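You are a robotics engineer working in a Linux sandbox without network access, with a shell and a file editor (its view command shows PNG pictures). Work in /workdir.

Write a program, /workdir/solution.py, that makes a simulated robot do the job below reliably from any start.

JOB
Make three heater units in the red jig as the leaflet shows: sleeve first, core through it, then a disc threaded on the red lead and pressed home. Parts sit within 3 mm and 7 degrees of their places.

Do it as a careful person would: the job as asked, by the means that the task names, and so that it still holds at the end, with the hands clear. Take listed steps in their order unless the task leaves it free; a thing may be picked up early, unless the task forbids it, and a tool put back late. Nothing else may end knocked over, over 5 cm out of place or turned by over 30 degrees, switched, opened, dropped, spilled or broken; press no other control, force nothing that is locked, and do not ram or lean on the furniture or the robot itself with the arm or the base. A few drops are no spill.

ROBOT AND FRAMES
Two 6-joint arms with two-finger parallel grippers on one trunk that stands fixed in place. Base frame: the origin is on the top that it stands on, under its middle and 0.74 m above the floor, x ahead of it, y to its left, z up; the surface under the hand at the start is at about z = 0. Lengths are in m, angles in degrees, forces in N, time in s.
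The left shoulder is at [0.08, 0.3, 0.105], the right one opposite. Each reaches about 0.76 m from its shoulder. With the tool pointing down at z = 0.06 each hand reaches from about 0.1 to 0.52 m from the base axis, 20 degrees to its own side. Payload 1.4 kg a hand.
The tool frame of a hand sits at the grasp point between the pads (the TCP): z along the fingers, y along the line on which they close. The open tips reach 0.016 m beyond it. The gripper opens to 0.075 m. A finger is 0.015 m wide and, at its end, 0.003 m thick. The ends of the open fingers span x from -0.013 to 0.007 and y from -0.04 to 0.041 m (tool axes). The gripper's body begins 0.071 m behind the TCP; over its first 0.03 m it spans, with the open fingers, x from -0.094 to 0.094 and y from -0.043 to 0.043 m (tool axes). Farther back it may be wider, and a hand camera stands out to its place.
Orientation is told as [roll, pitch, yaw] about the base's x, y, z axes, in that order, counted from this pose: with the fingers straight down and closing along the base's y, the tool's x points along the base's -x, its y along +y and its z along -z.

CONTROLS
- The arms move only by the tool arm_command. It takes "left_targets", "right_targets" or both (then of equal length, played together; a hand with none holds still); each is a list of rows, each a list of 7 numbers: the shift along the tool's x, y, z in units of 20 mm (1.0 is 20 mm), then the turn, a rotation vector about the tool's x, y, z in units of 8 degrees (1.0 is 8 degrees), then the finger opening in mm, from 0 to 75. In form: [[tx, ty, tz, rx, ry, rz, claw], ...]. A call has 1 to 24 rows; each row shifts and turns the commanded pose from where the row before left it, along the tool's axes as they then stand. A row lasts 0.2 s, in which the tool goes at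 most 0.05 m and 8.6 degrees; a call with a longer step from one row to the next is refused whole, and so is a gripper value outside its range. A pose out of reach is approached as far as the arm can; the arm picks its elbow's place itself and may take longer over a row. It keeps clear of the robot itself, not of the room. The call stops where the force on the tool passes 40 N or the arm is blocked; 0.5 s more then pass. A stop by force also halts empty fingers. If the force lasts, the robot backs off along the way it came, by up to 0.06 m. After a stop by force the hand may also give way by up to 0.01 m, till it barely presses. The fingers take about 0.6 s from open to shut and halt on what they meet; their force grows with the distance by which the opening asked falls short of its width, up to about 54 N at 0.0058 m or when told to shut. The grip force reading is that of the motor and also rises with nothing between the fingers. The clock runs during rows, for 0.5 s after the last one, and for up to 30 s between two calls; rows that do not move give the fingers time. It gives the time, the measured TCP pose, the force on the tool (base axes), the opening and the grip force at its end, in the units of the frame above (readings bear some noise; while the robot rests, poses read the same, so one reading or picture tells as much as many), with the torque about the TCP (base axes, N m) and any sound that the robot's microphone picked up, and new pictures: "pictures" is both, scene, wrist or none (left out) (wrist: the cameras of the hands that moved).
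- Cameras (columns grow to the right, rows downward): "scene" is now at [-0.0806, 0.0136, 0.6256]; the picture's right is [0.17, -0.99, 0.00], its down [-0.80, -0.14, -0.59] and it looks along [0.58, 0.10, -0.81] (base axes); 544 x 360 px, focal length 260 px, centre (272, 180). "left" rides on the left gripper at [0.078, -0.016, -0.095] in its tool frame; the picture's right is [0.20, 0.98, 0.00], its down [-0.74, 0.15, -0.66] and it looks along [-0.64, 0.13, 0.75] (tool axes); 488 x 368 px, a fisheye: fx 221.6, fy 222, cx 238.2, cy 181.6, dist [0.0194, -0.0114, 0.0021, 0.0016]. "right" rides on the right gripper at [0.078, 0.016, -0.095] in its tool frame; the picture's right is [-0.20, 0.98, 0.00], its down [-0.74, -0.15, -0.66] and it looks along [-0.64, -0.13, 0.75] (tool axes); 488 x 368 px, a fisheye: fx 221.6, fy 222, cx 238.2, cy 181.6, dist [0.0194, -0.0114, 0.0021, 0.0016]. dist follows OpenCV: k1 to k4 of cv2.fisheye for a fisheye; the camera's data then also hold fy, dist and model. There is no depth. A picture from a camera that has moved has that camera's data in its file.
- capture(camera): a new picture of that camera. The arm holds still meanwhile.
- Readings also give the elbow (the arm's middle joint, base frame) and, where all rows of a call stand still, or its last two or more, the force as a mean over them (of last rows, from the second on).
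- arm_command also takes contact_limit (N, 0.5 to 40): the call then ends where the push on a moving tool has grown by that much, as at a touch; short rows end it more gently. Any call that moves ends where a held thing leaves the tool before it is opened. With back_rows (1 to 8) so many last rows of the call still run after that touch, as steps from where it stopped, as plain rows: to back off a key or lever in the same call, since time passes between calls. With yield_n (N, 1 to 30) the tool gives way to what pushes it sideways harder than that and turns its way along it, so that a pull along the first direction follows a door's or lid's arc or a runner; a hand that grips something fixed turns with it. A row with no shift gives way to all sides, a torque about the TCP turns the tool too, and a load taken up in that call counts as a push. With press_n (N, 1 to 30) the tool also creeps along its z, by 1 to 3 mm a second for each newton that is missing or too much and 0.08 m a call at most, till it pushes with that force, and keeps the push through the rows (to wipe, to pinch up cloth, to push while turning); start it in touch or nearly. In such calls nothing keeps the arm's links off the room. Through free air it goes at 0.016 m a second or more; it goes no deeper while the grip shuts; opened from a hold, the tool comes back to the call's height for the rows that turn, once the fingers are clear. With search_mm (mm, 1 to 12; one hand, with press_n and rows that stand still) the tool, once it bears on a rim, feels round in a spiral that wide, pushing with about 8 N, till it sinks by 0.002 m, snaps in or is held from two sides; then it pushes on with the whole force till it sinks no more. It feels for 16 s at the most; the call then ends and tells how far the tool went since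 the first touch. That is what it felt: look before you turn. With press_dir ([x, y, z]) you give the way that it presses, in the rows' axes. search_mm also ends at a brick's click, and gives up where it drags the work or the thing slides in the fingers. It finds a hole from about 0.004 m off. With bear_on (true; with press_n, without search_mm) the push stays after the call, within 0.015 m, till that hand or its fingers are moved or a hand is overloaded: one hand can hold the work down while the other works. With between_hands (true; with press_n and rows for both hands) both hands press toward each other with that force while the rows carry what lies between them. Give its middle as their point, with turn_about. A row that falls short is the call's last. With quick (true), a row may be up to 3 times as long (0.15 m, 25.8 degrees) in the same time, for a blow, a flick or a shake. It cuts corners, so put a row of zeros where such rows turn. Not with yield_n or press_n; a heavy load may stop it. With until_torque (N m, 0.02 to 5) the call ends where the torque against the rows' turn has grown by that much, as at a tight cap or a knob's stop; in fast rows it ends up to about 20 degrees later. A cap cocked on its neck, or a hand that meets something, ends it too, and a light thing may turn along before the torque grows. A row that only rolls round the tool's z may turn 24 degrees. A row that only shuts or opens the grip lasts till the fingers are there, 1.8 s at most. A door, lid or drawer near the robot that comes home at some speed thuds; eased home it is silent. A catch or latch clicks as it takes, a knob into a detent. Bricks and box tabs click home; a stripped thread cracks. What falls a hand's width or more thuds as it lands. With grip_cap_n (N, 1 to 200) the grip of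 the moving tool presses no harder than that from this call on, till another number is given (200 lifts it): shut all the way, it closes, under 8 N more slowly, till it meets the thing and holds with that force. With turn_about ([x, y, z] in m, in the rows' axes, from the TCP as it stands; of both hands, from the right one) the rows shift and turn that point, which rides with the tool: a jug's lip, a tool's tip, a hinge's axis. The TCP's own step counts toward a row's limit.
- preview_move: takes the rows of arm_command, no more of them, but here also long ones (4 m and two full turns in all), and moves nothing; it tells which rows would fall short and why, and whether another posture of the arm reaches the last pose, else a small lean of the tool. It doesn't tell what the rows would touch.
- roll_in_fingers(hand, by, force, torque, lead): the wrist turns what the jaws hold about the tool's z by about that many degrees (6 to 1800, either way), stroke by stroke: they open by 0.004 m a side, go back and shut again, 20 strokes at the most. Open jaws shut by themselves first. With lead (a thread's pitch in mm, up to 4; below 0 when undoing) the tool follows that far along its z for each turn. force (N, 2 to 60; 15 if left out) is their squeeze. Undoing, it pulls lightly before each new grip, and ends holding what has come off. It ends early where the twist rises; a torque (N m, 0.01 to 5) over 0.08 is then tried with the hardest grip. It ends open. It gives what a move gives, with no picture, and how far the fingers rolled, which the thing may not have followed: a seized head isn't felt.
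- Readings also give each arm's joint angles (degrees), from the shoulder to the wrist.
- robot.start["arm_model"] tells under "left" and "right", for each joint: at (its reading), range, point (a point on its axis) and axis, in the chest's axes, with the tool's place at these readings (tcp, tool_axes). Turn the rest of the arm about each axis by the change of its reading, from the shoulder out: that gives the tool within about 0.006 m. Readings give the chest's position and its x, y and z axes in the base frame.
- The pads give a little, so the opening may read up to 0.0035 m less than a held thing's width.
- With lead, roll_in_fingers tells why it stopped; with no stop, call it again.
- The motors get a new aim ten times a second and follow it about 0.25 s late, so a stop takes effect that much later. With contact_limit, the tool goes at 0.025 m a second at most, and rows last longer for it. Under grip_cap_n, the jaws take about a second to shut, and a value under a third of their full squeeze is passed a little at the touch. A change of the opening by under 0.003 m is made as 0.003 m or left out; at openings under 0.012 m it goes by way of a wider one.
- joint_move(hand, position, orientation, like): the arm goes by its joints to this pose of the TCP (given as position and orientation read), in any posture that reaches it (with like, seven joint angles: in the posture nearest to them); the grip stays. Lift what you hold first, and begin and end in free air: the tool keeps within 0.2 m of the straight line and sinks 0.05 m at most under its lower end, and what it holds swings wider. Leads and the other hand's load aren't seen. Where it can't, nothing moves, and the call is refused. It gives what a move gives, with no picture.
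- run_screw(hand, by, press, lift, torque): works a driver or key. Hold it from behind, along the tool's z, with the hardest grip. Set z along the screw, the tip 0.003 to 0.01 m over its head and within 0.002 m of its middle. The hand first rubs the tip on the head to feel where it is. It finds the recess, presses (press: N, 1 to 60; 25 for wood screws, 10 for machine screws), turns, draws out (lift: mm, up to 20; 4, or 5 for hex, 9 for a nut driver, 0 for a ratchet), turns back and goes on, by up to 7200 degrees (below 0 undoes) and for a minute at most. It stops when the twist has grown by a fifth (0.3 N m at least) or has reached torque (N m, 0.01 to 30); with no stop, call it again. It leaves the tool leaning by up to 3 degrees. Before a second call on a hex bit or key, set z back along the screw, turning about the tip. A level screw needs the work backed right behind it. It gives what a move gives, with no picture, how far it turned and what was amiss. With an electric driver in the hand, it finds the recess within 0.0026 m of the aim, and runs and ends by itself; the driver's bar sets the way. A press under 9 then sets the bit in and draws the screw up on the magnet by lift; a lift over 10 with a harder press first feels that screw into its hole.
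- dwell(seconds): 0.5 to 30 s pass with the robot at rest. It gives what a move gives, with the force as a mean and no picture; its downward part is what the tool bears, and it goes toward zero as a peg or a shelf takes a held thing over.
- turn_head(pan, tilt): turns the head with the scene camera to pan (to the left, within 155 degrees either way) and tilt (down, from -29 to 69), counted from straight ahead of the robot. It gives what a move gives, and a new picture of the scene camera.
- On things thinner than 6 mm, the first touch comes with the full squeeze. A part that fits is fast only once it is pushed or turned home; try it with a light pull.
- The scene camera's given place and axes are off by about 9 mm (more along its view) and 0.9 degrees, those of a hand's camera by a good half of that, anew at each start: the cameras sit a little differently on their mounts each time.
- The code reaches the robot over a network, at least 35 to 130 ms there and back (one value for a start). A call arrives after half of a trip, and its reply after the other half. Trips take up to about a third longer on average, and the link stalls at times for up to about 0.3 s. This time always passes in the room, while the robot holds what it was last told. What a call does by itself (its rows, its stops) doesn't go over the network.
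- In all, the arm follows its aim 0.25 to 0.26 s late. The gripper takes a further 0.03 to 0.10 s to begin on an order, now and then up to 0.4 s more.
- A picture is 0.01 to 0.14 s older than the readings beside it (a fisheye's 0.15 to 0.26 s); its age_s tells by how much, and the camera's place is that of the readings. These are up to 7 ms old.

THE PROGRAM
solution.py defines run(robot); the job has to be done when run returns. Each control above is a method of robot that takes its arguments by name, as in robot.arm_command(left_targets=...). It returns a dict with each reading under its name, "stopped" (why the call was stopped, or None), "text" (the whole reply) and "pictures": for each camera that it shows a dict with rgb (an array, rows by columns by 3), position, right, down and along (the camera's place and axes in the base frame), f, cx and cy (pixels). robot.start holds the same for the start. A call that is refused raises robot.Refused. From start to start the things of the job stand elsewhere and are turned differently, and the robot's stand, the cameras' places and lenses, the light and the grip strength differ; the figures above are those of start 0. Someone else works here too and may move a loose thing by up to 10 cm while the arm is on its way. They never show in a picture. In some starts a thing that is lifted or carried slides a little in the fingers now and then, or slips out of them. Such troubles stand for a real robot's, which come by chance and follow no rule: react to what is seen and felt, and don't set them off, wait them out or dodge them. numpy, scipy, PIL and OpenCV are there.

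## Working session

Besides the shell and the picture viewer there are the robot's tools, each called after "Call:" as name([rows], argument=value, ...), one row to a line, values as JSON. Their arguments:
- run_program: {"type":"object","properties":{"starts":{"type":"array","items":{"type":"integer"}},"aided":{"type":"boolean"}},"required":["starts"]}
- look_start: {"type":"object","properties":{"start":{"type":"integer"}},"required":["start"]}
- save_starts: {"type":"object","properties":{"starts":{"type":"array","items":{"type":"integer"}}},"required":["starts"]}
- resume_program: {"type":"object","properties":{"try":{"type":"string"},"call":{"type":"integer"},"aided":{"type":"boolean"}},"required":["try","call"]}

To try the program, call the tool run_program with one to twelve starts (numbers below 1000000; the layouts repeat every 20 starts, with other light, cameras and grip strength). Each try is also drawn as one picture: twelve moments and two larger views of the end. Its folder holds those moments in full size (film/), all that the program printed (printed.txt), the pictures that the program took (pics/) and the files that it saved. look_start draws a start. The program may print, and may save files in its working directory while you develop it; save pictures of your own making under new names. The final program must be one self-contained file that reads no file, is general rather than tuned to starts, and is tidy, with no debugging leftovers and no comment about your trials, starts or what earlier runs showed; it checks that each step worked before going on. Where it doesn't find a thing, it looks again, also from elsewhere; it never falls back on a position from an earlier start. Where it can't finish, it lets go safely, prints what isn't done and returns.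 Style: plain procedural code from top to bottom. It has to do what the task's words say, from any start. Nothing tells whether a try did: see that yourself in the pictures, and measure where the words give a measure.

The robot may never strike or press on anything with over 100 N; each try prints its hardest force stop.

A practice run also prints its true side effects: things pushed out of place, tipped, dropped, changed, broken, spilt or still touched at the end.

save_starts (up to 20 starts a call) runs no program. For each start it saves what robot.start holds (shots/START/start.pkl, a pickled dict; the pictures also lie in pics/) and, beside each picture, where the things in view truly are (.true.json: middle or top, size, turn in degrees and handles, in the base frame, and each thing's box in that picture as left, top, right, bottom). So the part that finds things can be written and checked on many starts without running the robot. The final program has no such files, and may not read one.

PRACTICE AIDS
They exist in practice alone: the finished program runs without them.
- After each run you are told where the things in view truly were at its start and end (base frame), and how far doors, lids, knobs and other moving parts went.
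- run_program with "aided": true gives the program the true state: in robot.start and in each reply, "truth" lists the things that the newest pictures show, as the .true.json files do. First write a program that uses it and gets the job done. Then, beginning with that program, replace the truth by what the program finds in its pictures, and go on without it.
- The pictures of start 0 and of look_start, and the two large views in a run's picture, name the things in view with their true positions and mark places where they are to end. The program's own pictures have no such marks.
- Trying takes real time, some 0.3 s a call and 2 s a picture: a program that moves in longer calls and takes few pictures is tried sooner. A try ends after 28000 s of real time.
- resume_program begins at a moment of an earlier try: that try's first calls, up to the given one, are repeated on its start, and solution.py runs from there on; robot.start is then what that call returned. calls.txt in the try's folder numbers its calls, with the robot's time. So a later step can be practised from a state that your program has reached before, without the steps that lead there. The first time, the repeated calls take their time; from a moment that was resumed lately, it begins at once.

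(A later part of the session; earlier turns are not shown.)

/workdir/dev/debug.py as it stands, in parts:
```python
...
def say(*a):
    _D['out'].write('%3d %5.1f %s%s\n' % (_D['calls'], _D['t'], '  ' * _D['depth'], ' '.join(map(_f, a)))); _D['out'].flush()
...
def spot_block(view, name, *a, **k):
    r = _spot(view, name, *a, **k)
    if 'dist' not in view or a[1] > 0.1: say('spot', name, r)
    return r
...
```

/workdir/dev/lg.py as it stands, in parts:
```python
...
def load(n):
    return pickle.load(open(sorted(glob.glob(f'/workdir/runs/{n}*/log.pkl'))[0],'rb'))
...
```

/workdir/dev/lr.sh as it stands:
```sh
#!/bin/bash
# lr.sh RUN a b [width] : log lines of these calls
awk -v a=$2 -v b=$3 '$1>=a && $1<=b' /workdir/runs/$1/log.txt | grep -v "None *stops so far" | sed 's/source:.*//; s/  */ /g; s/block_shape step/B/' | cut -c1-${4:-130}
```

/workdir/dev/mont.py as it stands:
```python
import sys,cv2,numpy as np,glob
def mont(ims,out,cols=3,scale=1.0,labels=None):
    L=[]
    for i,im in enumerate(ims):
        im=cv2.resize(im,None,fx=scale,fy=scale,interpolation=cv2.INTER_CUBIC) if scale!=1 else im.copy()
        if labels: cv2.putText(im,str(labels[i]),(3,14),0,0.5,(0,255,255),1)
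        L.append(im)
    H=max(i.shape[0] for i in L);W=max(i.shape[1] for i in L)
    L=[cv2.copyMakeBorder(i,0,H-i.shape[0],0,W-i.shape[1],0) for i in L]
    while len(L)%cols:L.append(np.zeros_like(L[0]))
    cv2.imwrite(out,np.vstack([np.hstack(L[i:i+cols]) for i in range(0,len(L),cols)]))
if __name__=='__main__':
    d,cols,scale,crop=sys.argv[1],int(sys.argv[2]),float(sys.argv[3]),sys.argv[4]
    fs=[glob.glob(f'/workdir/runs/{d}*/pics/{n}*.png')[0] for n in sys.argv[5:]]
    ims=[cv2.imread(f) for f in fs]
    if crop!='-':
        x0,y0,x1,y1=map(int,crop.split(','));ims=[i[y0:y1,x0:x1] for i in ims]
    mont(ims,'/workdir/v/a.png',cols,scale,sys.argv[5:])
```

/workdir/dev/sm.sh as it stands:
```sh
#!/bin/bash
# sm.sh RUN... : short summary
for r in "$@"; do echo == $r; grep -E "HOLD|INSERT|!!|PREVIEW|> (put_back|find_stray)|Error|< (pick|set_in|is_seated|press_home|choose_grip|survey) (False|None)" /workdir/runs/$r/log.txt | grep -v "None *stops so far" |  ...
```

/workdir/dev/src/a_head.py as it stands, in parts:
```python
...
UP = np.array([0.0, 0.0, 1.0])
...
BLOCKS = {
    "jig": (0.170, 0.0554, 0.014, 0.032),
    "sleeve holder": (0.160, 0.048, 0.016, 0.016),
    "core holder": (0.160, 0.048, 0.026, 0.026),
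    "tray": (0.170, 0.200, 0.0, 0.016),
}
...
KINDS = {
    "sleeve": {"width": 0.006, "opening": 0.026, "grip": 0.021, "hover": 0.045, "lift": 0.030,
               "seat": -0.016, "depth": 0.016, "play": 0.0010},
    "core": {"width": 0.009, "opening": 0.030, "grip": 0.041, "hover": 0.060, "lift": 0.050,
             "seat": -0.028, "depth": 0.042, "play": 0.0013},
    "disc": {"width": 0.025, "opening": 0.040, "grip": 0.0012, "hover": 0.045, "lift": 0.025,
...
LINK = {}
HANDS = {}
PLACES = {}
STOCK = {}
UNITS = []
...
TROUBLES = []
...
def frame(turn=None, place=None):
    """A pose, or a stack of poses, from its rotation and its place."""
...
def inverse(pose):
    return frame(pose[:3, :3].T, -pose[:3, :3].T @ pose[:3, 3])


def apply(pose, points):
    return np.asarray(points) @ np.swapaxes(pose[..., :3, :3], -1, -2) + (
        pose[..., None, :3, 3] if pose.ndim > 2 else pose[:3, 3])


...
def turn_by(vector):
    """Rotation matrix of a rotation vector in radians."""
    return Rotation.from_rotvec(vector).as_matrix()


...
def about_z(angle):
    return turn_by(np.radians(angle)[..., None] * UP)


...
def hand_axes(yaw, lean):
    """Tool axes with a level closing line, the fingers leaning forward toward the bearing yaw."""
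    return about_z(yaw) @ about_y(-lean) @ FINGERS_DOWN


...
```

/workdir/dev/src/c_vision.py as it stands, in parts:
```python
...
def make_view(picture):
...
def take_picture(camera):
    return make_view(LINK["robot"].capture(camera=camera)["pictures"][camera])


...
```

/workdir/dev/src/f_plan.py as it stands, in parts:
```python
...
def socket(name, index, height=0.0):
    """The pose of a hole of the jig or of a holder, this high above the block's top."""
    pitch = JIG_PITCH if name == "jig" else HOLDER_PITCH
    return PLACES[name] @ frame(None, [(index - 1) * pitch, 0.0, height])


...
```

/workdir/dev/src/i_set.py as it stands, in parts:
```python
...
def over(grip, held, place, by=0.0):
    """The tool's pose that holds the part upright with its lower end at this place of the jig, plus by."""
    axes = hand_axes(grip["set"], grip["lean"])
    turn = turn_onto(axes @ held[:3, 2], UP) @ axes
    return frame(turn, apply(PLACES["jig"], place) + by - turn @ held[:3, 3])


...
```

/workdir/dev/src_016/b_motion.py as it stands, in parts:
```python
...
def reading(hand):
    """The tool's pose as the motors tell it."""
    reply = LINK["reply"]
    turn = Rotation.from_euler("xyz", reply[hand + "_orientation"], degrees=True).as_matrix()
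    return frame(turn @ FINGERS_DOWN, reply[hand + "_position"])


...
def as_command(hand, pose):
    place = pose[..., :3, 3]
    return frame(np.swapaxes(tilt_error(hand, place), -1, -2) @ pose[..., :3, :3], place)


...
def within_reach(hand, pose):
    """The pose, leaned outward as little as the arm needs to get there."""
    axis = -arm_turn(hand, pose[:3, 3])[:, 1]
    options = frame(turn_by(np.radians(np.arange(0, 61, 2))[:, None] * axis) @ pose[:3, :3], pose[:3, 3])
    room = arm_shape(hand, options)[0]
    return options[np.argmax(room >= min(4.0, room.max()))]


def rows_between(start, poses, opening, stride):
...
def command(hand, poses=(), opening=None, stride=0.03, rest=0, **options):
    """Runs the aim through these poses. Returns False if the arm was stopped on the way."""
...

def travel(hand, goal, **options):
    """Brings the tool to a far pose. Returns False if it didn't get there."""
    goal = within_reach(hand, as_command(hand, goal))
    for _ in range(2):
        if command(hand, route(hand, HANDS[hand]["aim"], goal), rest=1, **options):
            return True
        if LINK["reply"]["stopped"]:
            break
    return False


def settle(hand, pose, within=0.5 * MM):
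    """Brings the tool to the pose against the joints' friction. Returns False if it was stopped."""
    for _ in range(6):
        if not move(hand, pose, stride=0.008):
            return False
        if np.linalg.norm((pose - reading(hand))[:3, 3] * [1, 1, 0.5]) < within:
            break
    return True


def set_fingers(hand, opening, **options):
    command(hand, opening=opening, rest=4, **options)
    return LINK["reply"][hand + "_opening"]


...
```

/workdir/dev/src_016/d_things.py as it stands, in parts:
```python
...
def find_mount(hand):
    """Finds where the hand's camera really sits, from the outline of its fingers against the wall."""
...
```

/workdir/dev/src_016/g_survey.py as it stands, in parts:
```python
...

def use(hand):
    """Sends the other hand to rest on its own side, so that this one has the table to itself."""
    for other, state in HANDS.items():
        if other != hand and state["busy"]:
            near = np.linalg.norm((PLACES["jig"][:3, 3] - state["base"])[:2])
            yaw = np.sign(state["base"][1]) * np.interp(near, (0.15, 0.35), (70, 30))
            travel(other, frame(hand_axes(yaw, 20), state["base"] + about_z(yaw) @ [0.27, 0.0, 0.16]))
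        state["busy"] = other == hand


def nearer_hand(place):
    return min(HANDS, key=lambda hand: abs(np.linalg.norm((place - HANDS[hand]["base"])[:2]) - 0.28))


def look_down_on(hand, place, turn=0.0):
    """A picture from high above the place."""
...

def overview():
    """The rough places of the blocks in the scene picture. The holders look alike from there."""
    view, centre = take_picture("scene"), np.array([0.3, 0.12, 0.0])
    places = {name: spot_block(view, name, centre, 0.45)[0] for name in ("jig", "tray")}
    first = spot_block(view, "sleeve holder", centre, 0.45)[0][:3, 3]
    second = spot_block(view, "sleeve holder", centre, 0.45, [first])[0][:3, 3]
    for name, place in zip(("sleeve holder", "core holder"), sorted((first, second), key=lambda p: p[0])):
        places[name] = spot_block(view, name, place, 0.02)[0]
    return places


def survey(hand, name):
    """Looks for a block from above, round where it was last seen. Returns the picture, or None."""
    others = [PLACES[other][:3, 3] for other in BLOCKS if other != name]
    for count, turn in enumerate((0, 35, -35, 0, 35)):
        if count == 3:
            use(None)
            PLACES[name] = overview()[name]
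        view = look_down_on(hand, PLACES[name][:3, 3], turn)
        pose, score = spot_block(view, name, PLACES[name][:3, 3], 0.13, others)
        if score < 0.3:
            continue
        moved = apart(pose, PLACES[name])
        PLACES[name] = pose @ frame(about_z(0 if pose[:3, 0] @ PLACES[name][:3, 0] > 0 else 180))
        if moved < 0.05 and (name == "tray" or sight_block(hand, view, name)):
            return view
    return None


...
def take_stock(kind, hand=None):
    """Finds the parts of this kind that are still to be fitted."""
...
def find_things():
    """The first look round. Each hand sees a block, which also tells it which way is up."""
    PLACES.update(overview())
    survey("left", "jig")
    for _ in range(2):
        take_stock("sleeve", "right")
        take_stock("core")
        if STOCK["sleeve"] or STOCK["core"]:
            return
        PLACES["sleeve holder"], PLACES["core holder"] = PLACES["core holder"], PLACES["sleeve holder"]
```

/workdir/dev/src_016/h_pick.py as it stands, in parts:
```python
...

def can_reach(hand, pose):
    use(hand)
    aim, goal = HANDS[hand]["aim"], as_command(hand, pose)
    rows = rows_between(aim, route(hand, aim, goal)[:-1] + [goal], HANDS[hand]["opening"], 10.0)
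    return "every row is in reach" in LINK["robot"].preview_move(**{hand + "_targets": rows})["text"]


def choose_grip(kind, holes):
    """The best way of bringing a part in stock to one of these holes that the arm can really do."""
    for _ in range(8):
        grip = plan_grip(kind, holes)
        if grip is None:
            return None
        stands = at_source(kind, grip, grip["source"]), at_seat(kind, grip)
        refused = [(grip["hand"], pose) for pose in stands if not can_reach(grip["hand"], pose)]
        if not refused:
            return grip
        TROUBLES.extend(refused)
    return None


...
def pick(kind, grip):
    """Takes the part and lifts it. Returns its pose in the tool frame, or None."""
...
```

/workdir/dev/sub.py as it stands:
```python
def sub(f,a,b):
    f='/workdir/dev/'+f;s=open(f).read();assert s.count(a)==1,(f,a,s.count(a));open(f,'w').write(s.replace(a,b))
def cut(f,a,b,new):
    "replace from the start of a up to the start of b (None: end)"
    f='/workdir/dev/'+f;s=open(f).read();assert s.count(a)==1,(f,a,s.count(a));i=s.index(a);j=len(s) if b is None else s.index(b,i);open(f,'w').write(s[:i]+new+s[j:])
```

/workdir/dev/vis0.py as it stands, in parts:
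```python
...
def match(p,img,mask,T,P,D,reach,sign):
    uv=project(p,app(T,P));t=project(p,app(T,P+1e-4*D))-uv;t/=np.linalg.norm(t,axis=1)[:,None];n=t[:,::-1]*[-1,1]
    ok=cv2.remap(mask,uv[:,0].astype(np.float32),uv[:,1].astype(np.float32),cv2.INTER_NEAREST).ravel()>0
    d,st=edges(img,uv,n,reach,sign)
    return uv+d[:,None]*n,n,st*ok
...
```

View /workdir/start0/pics/000_scene.png

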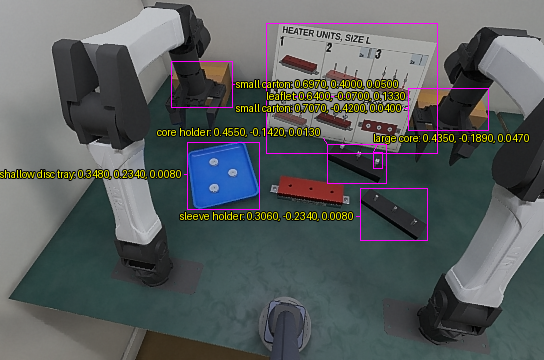

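```bash
cd /workdir/dev; ./sm.sh 018_start25; ./lr.sh 018_start25 222 262 150; ls /workdir/runs/018_start25 /workdir/runs/018_start25/pics | head -30
```

```text
== 018_start25
 60 114.9 HOLD sleeve d [-4.0 0.1 2.6] [ 0. 0. -0.] mouth [0. 0. 0.] true [164. 235.] z32 tilt 1
 85 135.1 INSERT sleeve above seat -1.5 lean 35 miss [ 0.6 -0.5] F [-1.5 -0.8 7.5] true [177. 230.] z16 tilt 0
121 180.7 HOLD sleeve d [-1.8 -0.0 0.8] [-0. -0. 0.] mouth [-55. 0. -0.] true [169. 281.] z32 tilt 1
158 209.3 INSERT sleeve above seat -1.7 lean 45 miss [ 0.1 -0.1] F [-0.9 -2.4 4.5] true [177. 285.] z16 tilt 0
194 271.2 HOLD sleeve d [-1.8 -0. 2.4] [-0. 0. 0.] mouth [55. 0. 0.] true [178. 191.] z32 tilt 0
214 286.9 INSERT sleeve above seat -1.2 lean 20 miss [ 1.1 -0.4] F [-1. 1. 10.] true [177. 175.] z16 tilt 1
235 316.1 !! arm_command stopped in row 17 (left hand): the held thing left the tool; the commanded pose is now the measured one heard:
240 321.7 < set_in False
249 341.1 < is_seated False
277 381.3 HOLD core d [-0.0 -0.0 0.5] [ 0. 0. -0.] mouth [-0.0 0.2 14.0] true [175. 246.] z31 tilt 3
321 416.5 INSERT core above seat -0.4 lean 15 miss [ 0.0 -0.2] F [ 0.6 -0.1 9.9] true [176. 231.] z4 tilt 2
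358 464.1 HOLD core d [-3.4 -0.0 3.1] [ 0. -0. 0.] mouth [55.3 -0.1 13.9] true [177. 190.] z31 tilt 1
369 472.2 INSERT core above seat 40.7 lean 25 miss [2.7 0.6] F [-1.2 1. 10.4] true [180. 176.] z46 tilt 0
382 485.8 HOLD core d [ 0.3 0. -0.1] [ 0. -0. 0.] mouth [55.3 -0.1 13.9] true [180. 191.] z32 tilt 0
416 513.4 INSERT core above seat -0.9 lean 25 miss [1.6 0.2] F [-2.6 1.2 12. ] true [178. 176.] z4 tilt 1
423 530.2 !! arm_command None left hand out of reach, approached as far as the arm can: row 20 (row 20: the arm would meet the robot's 
424 531.4 !! arm_command stopped in row 2 (left hand): the arm was blocked (forearm on the robot's body); the commanded pose is now the
426 533.7 !! arm_command stopped in row 7 (left hand): the arm was blocked (forearm on the robot's body); the commanded pose is now the
428 536.4 !! arm_command None left hand out of reach, approached as far as the arm can: row 8 (row 8: the arm would meet the robot's bo
429 537.2 !! arm_command None left hand out of reach, approached as far as the arm can: row 1 (row 1: the arm would meet the robot's bo
431 539.6 !! arm_command None left hand out of reach, approached as far as the arm can: row 6 (row 6: the arm would meet the robot's bo
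432 540.8 !! arm_command None hardest press of base, trunk or arm so far: 44 N stops so far: 2
434 547.3 !! arm_command None left hand out of reach, approached as far as the arm can: row 6 (row 6: joint 4 at its end (1 is at the s
435 549.0 !! arm_command None hardest press of base, trunk or arm so far: 44 N stops so far: 2
437 552.5 !! arm_command None left hand out of reach, approached as far as the arm can: row 12 (row 12: joint 4 at its end (1 is at the
439 553.9 !! arm_command None left hand out of reach, approached as far as the arm can: row 1 (row 1: joint 4 at its end (1 is at the s
440 555.1 !! arm_command None hardest press of base, trunk or arm so far: 44 N stops so far: 2
222 301.6 . left 6 lag [0.91 0.97 2.51] [0.5 0.6 0.2] 0.0299 0
223 302.4 . left 1 lag [0.81 0.35 2.7 ] [0.3 -0.1 -0.4] 0.0299 0
224 303.3 . left 1 lag [0.45 0.14 2.05] [1.4 -0.2 1.2] 0.0299 0
225 303.3 fit pic225 B [ 2.47 -0.13 -0.42] [-0.01 0.04 -0.35] sh 0.84 seen 1.00 sw 0.03 sc 100
226 304.6 . left 2 lag [1.17 0.65 2.14] [-0.3 0.7 0.3] 0.0299 0.1
227 304.6 fit pic227 B [ 0.6 -0.04 0.27] [0.01 0.24 0.13] sh 0.82 seen 0.97 sw -0.00 sc 94
228 305.8 . left 1 lag [1.39 0.93 1.22] [-0.1 0.6 0.9] 0.0299 0
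229 305.8 fit pic229 B [-0.24 -0.03 0.15] [0. 0.19 0.06] sh 0.82 seen 0.96 sw -0.08 sc 91
230 307.0 . left 1 lag [2.03 0.67 0.44] [-0.5 0.5 -0.3] 0.0299 0.1
231 307.8 . left 1 lag [ 1.77 0.37 -0.3 ] [0.2 -1.2 0.3] 0.0299 0.2
232 307.8 fit pic232 B [-0.01 -0.09 0.3 ] [0.05 0.01 0.05] sh 0.83 seen 0.97 sw -0.07 sc 95
233 309.8 . left 4 lag [1.57 0.47 0.5 ] [0.2 -0.2 0.1] 0.0079 50.3
234 312.2 . left 9 lag [ 1.33 -0.03 1.66] [-0.8 0.2 -0.1] 0.0079 50
234 312.2 < pick <13.5 0.0 55.4|y180.0 z-17.1,0.0>
234 312.2 > set_in core {cost:7.48 hand:left lean:15 pick:-24.76 set:39.62 hole:0 
235 316.1 !! arm_command stopped in row 17 (left hand): the held thing left the tool; the commanded pose is now the measured one heard: thud stopped i
235 316.1 . left 24 lag [ 51.91 -40.86 41.74] [0.3 -0.3 0.2] 0 38.4
236 316.1 fit pic236 B [ 4.42 -8.9 -4.02] [ 0.01 -0.22 0.41] sh 0.98 seen 0.77 sw 0.29 sc 54
236 316.1 fit pic236 B [ 0.98 -0.08 -4.96] [-0.22 0.32 -2.78] sh 0.82 seen 0.62 sw 0.27 sc 54
237 320.0 . left 13 lag [-0.02 -0.45 1.98] [0.1 -0.3 1.5] 0 39.2
238 320.0 fit pic238 B [ 4.61 -1.96 0.64] [ 0.41 1.08 -0.03] sh 0.85 seen 0.72 sw 0.34 sc 79
238 320.0 fit pic238 B [ 3.13 3.73 -7.58] [ 0.32 1.18 -2.94] sh 0.85 seen 0.72 sw 0.30 sc 79
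239 321.7 . left 1 lag [ 0.18 -0.13 0.45] [0.6 -0.2 -0.4] 0 38.9
240 321.7 fit pic240 B [-1.51 0.43 0.79] [ 0.04 0.57 -0.04] sh 0.88 seen 0.76 sw 0.09 sc 88
240 321.7 fit pic240 B [ 0.66 2.38 -6.05] [ 0.04 0.6 -3.02] sh 0.88 seen 0.76 sw 0.08 sc 87
240 321.7 < set_in False
241 323.4 . left 1 lag [-0.25 0.42 0.15] [0.3 -0.4 -0.2] 0 38.8
242 325.0 . left 4 lag [-0.25 0.32 0.15] [-0.3 0.5 -0.8] 0.0299 0.1
243 328.7 . left 15 lag [-0.5 0.3 -0.19] [0 0.6 -0.6] 0.0299 0.1
243 328.7 > is_seated left core 0
244 328.7 fit pic244 B [-1.8 3.33 -9.33] [ 0.31 -0.89 0.01] sh 0.90 seen 0.50 sw 0.25 sc 59
244 328.7 fit pic244 B [ 0.85 5.09 -14.41] [ 0.1 -0.71 -2.92] sh 0.90 seen 0.50 sw 0.21 sc 58
244 328.7 fit pic244 core step [-1. -0.26 -6.15] [ 2.59 -3.63 9.93] sh 0.37 seen 1.00 sw -0.35 sc -20
245 333.9 . left 18 lag [-1.28 -0.33 0.5 ] [0 -0.1 0.9] 0.0299 0.1
246 333.9 fit pic246 B [11.81 -7.41 16.47] [-1.74 0.52 -0.49] sh 0.99 seen 0.48 sw 0.40 sc 52
246 333.9 fit pic246 B [ 12.23 -11.43 1.97] [-1.61 0.08 -9.53] sh 0.99 seen 0.48 sw 0.32 sc 50
246 333.9 fit pic246 core step [-0.54 -1.38 -2.02] [ 3.17 -4.65 -3.25] sh 0.33 seen 1.00 sw 0.08 sc -17
247 340.3 . left 24 lag [-1.17 0.41 0.3 ] [0.5 -0.3 0.6] 0.0299 0.1
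248 341.1 . left 1 lag [-1.07 0.31 0.2 ] [-0.5 -0.1 -0.3] 0.0299 0.1
249 341.1 fit pic249 B [-8.93 3.96 1.48] [0.11 0.44 0.05] sh 0.99 seen 0.92 sw 0.25 sc 108
249 341.1 fit pic249 B [-2.79 -2.1 0.28] [0.09 0.45 2.52] sh 0.99 seen 0.92 sw 0.25 sc 109
249 341.1 fit pic249 core step [-0.43 0.93 -0.66] [-2.95 -1.15 -4.49] sh 0.20 seen 1.00 sw -0.07 sc -20
249 341.1 < is_seated False
249 341.1 > take_stock core
249 341.1 > survey left core holder
250 346.1 . left 17 lag [-0.77 -0.51 0.7 ] [1.1 -0.5 -0.3] 0.0299 0
251 346.1 spot core holder [<352.5 92.1 26.0|y-96.0 z0.0,0.0> 0.7754]
251 346.1 fit pic251 B [-1.18 8.37 -6.23] [ 0.65 -1.83 -3.66] sh 0.87 seen 1.00 sw -0.12 sc 103
251 346.1 fit pic251 B [ 0.6 10.56 -6.22] [ 0.65 -1.82 -3.66] sh 0.87 seen 1.00 sw -0.12 sc 103
251 346.1 < survey pic251
251 346.1 fit pic251 core step [ 0.47 -2.17 -0.18] [ 6.16 0.66 -1.91] sh 0.21 seen 1.00 sw 0.41 sc -29
251 346.1 fit pic251 core step [ 0.14 0.17 -0.02] [ 1.06 -0.58 -1.74] sh 0.78 seen 1.00 sw 0.37 sc 58
251 346.1 fit pic251 core step [ 0.29 -0.24 -0.02] [-1.76 -0.68 9.43] sh 0.77 seen 1.00 sw 0.31 sc 60
251 346.1 > choose_grip core [0 1 2]
251 346.1 < choose_grip {cost:2.285 hand:left lean:15 pick:-21.41 set:9.519 hole:1 
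251 346.1 > pick core {cost:2.285 hand:left lean:15 pick:-21.41 set:9.519 hole:1 
252 352.1 . left 17 lag [-1.21 -1.58 -1.1 ] [1.2 -0.6 0.1] 0.0299 0.1
253 352.1 fit pic253 B [ 1.95 -0.88 1.43] [-0.34 0.08 0.05] sh 0.85 seen 1.00 sw -0.12 sc 102
253 352.1 fit pic253 B [-1.59 8.63 -5.35] [-0.32 0.11 -0.6 ] sh 0.86 seen 1.00 sw -0.13 sc 102
253 352.1 fit pic253 core step [ 0.34 -0.24 -0.02] [ 0.79 -0.91 1.34] sh 0.84 seen 1.00 sw 0.28 sc 66
254 353.9 . left 1 lag [-0.32 -0.44 -0.94] [-0.5 0 -0.8] 0.0299 0.1
255 355.8 . left 6 lag [-0.96 0.19 0.61] [-0.3 0.6 -0.6] 0.0299 0.1
256 356.6 . left 1 lag [-1.15 -0.31 0.23] [0.1 -0.1 1.3] 0.0299 0
257 356.6 fit pic257 B [ 0.96 0.09 -0.4 ] [-0.09 0.11 -0.13] sh 0.85 seen 1.00 sw -0.16 sc 101
258 358.0 . left 2 lag [-1.05 0.28 1.16] [1 -0.2 1.2] 0.0299 0
259 358.0 fit pic259 B [0.5 0.12 0.56] [ 0.08 0.1 -0.1 ] sh 0.81 seen 0.97 sw -0.20 sc 90
260 360.0 . left 4 lag [-0.75 -0.22 0.46] [0.6 0.1 0.2] 0.0079 50.2
261 362.4 . left 9 lag [-0.24 -0.91 -0.51] [-0.6 0.5 -0.7] 0.0079 50.1
261 362.4 < pick <13.4 -0.0 57.2|y180.0 z-14.1,0.0>
261 362.4 > set_in core {cost:2.285 hand:left lean:15 pick:-21.41 set:9.519 hole:1 
262 366.7 . left 18 lag [ 0.16 -0.96 0.43] [0.3 0 0.6] 0.0079 49.8
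/workdir/runs/018_start25:
calls.txt
dbg.pkl
film
film.png
log.txt
pics
printed.txt
solution.py

/workdir/runs/018_start25/pics:
000_left.json
000_left.png
000_right.json
000_right.png
000_scene.json
000_scene.png
001_left.json
001_left.png
002_right.json
002_right.png
006_left.json
006_left.png
008_left.json
008_left.png
012_right.json
012_right.png
014_right.json
014_right.png
015_scene.json
```

```bash
cd /workdir/dev; time python3 t_over.py
```

```text
start15  0.66/ 38 0.52/ 55 0.87/ 42 0.79/ 43 0.49/330 | 0.69/ 38 0.24/159 0.85/ 42 0.79/ 43 0.50/220 |
start3   0.59/  3 0.57/ 31 0.76/  6 0.69/  3 0.48/370 | 0.59/  3 0.62/ 27 0.74/  7 0.70/  6 0.46/523 |
start4   0.63/ 12 0.48/ 16 0.87/ 18 0.75/ 19 0.50/248 | 0.63/ 12 0.60/ 23 0.84/ 18 0.77/ 19 0.49/ 39 |
start5   0.63/ 27 0.60/ 24 0.75/ 14 0.74/ 23 0.49/285 | 0.63/ 27 0.26/ 49 0.74/ 23 0.74/ 14 0.49/285 |
start6   0.54/ 15 0.64/ 41 0.87/ 10 0.61/ 14 0.52/675 | 0.54/ 15 0.64/ 41 0.86/ 10 0.62/ 14 0.49/ 50 |
start7   0.56/  6 0.60/ 34 0.90/  6 0.77/ 11 0.51/482 | 0.56/  6 0.63/ 21 0.90/  6 0.77/ 11 0.48/ 56 |
start0   0.56/ 21 0.68/ 48 0.88/ 12 0.72/ 19 0.59/652 | 0.56/ 21 0.67/ 47 0.89/ 12 0.72/ 19 0.49/ 66 |
start10  0.57/ 15 0.51/ 18 0.87/ 13 0.73/ 19 0.53/491 | 0.57/ 15 0.62/ 35 0.87/ 13 0.73/ 23 0.49/ 56 |
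start11  0.66/ 18 0.54/ 32 0.85/  8 0.70/ 14 0.50/325 | 0.66/ 18 0.64/ 28 0.85/  8 0.72/ 14 0.46/ 57 |
start12  0.67/ 27 0.65/  4 0.90/ 23 0.79/ 22 0.53/761 | 0.67/ 27 0.65/  4 0.90/ 23 0.80/ 22 0.51/ 75 |
start13  0.58/ 19 0.65/ 48 0.89/ 10 0.64/ 26 0.51/ 64 | 0.58/ 19 0.65/ 48 0.88/ 10 0.64/ 26 0.51/ 64 |
start14  0.59/  8 0.31/ 43 0.89/ 13 0.72/  9 0.48/377 | 0.59/  8 0.62/ 24 0.88/ 13 0.75/  9 0.48/ 64 |
start16  0.62/ 22 0.61/  8 0.86/ 27 0.77/ 24 0.50/ 70 | 0.62/ 22 0.61/  8 0.86/ 27 0.76/ 24 0.49/ 70 |
start17  0.60/ 24 0.62/ 19 0.90/ 17 0.69/ 24 0.50/ 75 | 0.60/ 24 0.62/ 19 0.90/ 17 0.69/ 24 0.49/ 75 |
start18  0.57/ 15 0.64/ 20 0.87/ 16 0.62/  6 0.49/341 | 0.58/ 15 0.60/ 20 0.87/ 16 0.65/  7 0.47/ 68 |
start19  0.64/ 28 0.73/  9 0.89/ 21 0.74/ 21 0.51/198 | 0.64/ 28 0.77/ 12 0.89/ 21 0.75/ 21 0.49/ 76 |
start8   0.70/ 10 0.46/ 28 0.89/ 11 0.78/ 10 0.49/287 | 0.71/ 10 0.53/ 20 0.88/ 11 0.78/ 10 0.47/ 47 |
start9   0.63/ 10 0.45/ 32 0.90/  8 0.73/  8 0.50/364 | 0.64/ 10 0.61/  5 0.90/  8 0.75/  8 0.49/ 59 |
start20  0.62/ 11 0.67/  8 0.88/  0 0.71/  1 0.58/606 | 0.62/ 10 0.68/  8 0.88/  0 0.71/  1 0.48/ 56 |
start21  0.63/ 13 0.59/ 31 0.88/ 12 0.70/ 17 0.51/449 | 0.63/ 13 0.62/ 24 0.89/ 12 0.70/ 14 0.50/ 49 |
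start22  0.60/  7 0.64/ 23 0.87/ 17 0.63/ 17 0.57/705 | 0.60/  7 0.64/ 23 0.87/ 17 0.68/ 17 0.49/290 |
start23  0.66/  5 0.59/ 24 0.85/  2 0.73/  8 0.50/377 | 0.66/  5 0.63/ 23 0.84/  2 0.74/  8 0.46/543 |
start24  0.61/ 22 0.47/ 29 0.85/ 18 0.65/ 14 0.49/238 | 0.61/ 22 0.54/ 48 0.82/ 18 0.66/ 14 0.48/ 50 |
start25  0.67/ 27 0.60/ 40 0.75/ 13 0.70/ 13 0.47/275 | 0.67/ 27 0.23/213 0.75/ 13 0.69/ 13 0.46/297 |
start26  0.57/  7 0.62/ 28 0.85/  7 0.61/  8 0.55/652 | 0.57/  7 0.62/ 28 0.86/  7 0.61/  8 0.50/188 |
start27  0.54/ 20 0.59/ 33 0.82/ 14 0.63/ 17 0.49/484 | 0.54/ 20 0.62/ 21 0.81/ 18 0.63/ 17 0.44/644 |
start28  0.72/ 20 0.38/ 48 0.90/ 20 0.77/ 24 0.49/283 | 0.72/ 20 0.60/ 28 0.89/ 20 0.78/ 24 0.48/ 65 |
start29  0.51/ 21 0.44/ 30 0.87/  9 0.68/ 21 0.50/ 58 | 0.50/ 21 0.63/ 46 0.87/  9 0.69/ 21 0.50/ 58 |
start35  0.67/ 26 0.58/ 13 0.89/ 11 0.79/  7 0.49/289 | 0.70/ 22 0.25/553 0.86/ 11 0.81/  7 0.48/147 |
start38  0.54/ 25 0.60/ 44 0.84/  6 0.62/ 18 0.49/336 | 0.54/ 25 0.58/ 43 0.84/  6 0.63/ 18 0.46/ 52 |
real	5m22.702s
user	5m41.223s
sys	0m2.701s
```

```bash
cd /workdir/dev; grep -l "robot's body" /workdir/runs/01[678]*/log.txt; grep -h "PREVIEW" /workdir/runs/01[678]*/log.txt | cut -c10-170 | sed 's/^ *//' | head -12; grep -c "out of reach" /workdir/runs/01[678]*/log.txt | grep -v ":0"; python3 - <<'P'
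import pickle
D=pickle.load(open('/workdir/runs/018_start25/dbg.pkl','rb'))
print([ (t['name'],t['centre'],t.get('yaw'),t['tilt']) for t in D['truth'][249]]); print(D['truth'][249][0])
P
python3 show.py 018_start25 2 1.5 0 249r 251r
```

```text
/workdir/runs/018_start25/log.txt
/workdir/runs/018_start35/log.txt
/workdir/runs/016_start15/log.txt:1
/workdir/runs/018_start25/log.txt:9
/workdir/runs/018_start35/log.txt:8
[('large sleeve', [0.177, 0.175, 0.031], -75.0, 0), ('large core', [0.229, 0.267, 0.005], -62.0, 90), ('large sleeve', [0.177, 0.285, 0.031], -134.0, 0), ('large core', [0.354, 0.081, 0.047], -98.0, 2), ('large sleeve', [0.177, 0.23, 0.031], 167.0, 0), ('large core', [0.347, 0.029, 0.047], -88.0, 2), ('core holder', [0.355, 0.08, 0.013], -100.0, 0), ('leaflet', [0.52, 0.219, 0.133], -89.0, 0), ('shallow disc tray', [0.102, 0.504, 0.008], -91.0, 0), ('sleeve holder', [0.103, 0.012, 0.008], -102.0, 0), ('yellow tray', [0.127, -0.685, 0.013], -90.0, 0), ('small carton', [0.557, -0.17, 0.04], -93.0, 0), ('packet', [0.177, -0.835, 0.015], -76.0, 0)]
{'name': 'large sleeve', 'centre': [0.177, 0.175, 0.031], 'size': [0.006, 0.006, 0.03], 'yaw': -75.0, 'tilt': 0, 'foot_top_z': [0.016, 0.046]}
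```

View /workdir/v/a.png

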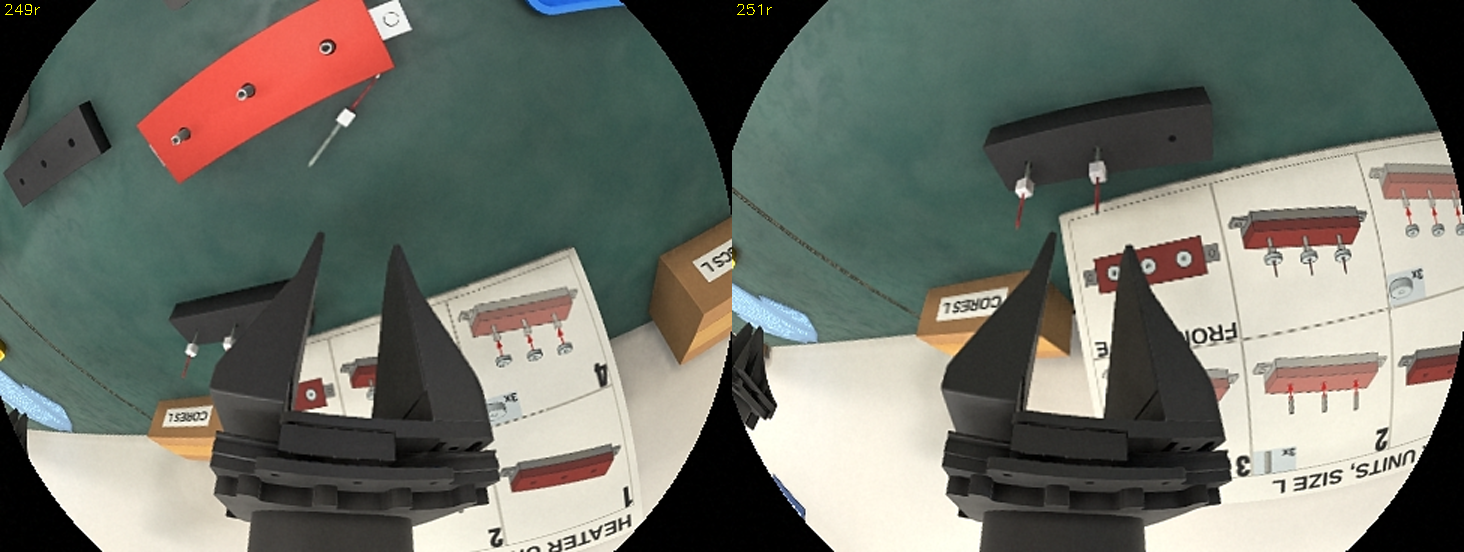

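```bash
cd /workdir/dev; cp -r src src_018; python3 - <<'P'
from sub import *
cut('src/b_motion.py','def travel(hand, goal, **options):','def settle(','''def preview(hand, poses):
    """What the robot says of running the aim through these poses."""
    rows = rows_between(HANDS[hand]["aim"], poses, HANDS[hand]["opening"], 10.0)
    return LINK["robot"].preview_move(**{hand + "_targets": rows})["text"]


def travel(hand, goal, **options):
    """Brings the tool to a far pose. Returns False if it didn't get there."""
    goal = within_reach(hand, as_command(hand, goal))
    for _ in range(2):
        poses = route(hand, HANDS[hand]["aim"], goal)
        if "robot's body" in preview(hand, poses):
            break
        if command(hand, poses, rest=1, **options):
            return True
        if LINK["reply"]["stopped"]:
            break
    return False


''')
cut('src/h_pick.py','def can_reach(hand, pose):','def choose_grip','''def can_reach(hand, pose):
    use(hand)
    goal = as_command(hand, pose)
    return "every row is in reach" in preview(hand, route(hand, HANDS[hand]["aim"], goal)[:-1] + [goal])


''')
cut('src/g_survey.py','def use(hand):','def nearer_hand','''def rest(hand, yaw):
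    base = HANDS[hand]["base"]
    yaw *= np.sign(base[1])
    travel(hand, frame(hand_axes(yaw, 20), base + about_z(yaw) @ [0.27, 0.0, 0.16]))
    HANDS[hand]["busy"] = False


def use(hand):
    """Sends the other hand to rest on its own side, so that this one has the table to itself."""
    for other, state in HANDS.items():
        if other != hand and state["busy"]:
            near = np.linalg.norm((PLACES["jig"][:3, 3] - state["base"])[:2])
            rest(other, np.interp(near, (0.15, 0.35), (70, 30)))
        state["busy"] = other == hand


''')
cut('src/g_survey.py','def overview():','def survey(','''def spot_in_scenes(views, name, centre=(0.3, 0.12), span=0.45, avoid=()):
    """The best match for a block in these scene pictures. The newest one counts most."""
    found = [spot_block(view, name, np.array(centre), span, avoid) for view in views]
    return max([(pose, score - 0.1) for pose, score in found[:-1]] + found[-1:], key=lambda match: match[1])


def overview(views):
    """The rough places of all blocks, or None. While an arm hides one, both swing away for another picture."""
    for yaw in (None, 75, 10):
        for hand in HANDS if yaw else ():
            rest(hand, yaw)
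        views = views + [take_picture("scene")]
        found = {name: spot_in_scenes(views, name) for name in ("jig", "tray")}
        first = spot_in_scenes(views, "sleeve holder")[0][:2, 3]
        second = spot_in_scenes(views, "sleeve holder", avoid=[first])[0][:2, 3]
        for name, place in zip(("sleeve holder", "core holder"), sorted((first, second), key=lambda p: p[0])):
            found[name] = spot_in_scenes(views, name, place, 0.02)
        if all(score > (0.55 if "holder" in name else 0.35) for name, (_, score) in found.items()):
            return {name: pose for name, (pose, _) in found.items()}
    return None


''')
sub('src/g_survey.py','''            PLACES[name] = overview()[name]
''','''            PLACES[name] = (overview([]) or PLACES)[name]
''')
sub('src/g_survey.py','''    PLACES.update(overview())
''','''    PLACES.update(overview([make_view(LINK["robot"].start["pictures"]["scene"])]))
''')
P
cat > x_drop.py <<'P'
def run(robot):
    LINK.update(robot=robot, reply=robot.start, heard="")
    UNITS[:], TROUBLES[:] = [0, 0, 0], []
    STOCK.update(sleeve=[], core=[], disc=[])
    for hand, side in (("left", 1), ("right", -1)):
        HANDS[hand] = {"base": np.array([0.06, 0.3 * side, 0.0]), "aim": reading(hand), "busy": True,
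                       "opening": 0.075, "tilt": np.eye(3), "lag": np.zeros(3),
                       "mount": inverse(reading(hand)) @ take_picture(hand)["eye"]}
    for hand in HANDS:
        find_mount(hand)
    find_things()
    rng = np.random.default_rng(int(abs(robot.start["left_force"][0] * 1e3 + PLACES["jig"][1, 3] * 1e6)))
    for kind in KINDS:
        for k in range(3):
            if not STOCK[kind]: take_stock(kind)
            grip = choose_grip(kind, [k])
            if grip is None: continue
            hand = grip["hand"]
            held = pick(kind, grip)
            if held is None: continue
            goal = over(grip, held, apply(inverse(PLACES["jig"]), socket("jig", k, 0.0)[:3, 3]), (0.032 + KINDS[kind]["seat"] + KINDS[kind]["depth"]) * UP)
            poses = route(hand, HANDS[hand]["aim"], within_reach(hand, as_command(hand, goal)))
            rows = rows_between(HANDS[hand]["aim"], poses, 0.0, 0.03)
            n = int(rng.integers(1, len(rows)))
            for r in rows[n:]: r[6] = 40.0
            rows = rows[:n + 3]
            for j in range(0, len(rows), 24):
                LINK["reply"] = robot.arm_command(**{hand + "_targets": rows[j:j + 24]}, pictures="none")
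            HANDS[hand]["aim"] = poses[0]
            pose = HANDS[hand].pop("aim"); 
            HANDS[hand]["aim"] = _walk(_start[hand], rows); HANDS[hand]["opening"] = 0.04
            say("DROP", kind, n, len(rows), reading(hand))
            set_fingers(hand, 0.04)
            look_down_on(hand, reading(hand)[:3, 3])
    jig = PLACES["jig"][:3, 3]
    for place in [jig] + [(jig + PLACES[n][:3, 3]) / 2 for n in BLOCKS if n != "jig"] + [PLACES[n][:3, 3] for n in BLOCKS if n != "jig"]:
        hand = nearer_hand(place)
        set_fingers(hand, 0.075)
        say("GRID", look_down_on(hand, place))
    use(None)
    take_picture("scene")
_start = {}
_route = route
def route(hand, start, goal):
    _start[hand] = start
    return _route(hand, start, goal)
def _walk(pose, rows):
    for r in rows:
        pose = pose @ frame(turn_by(np.radians(np.array(r[3:6]) * 8)), np.array(r[:3]) * 0.02)
    return pose
P
./build.sh x_drop.py debug.py
```

```text
1440 lines
```

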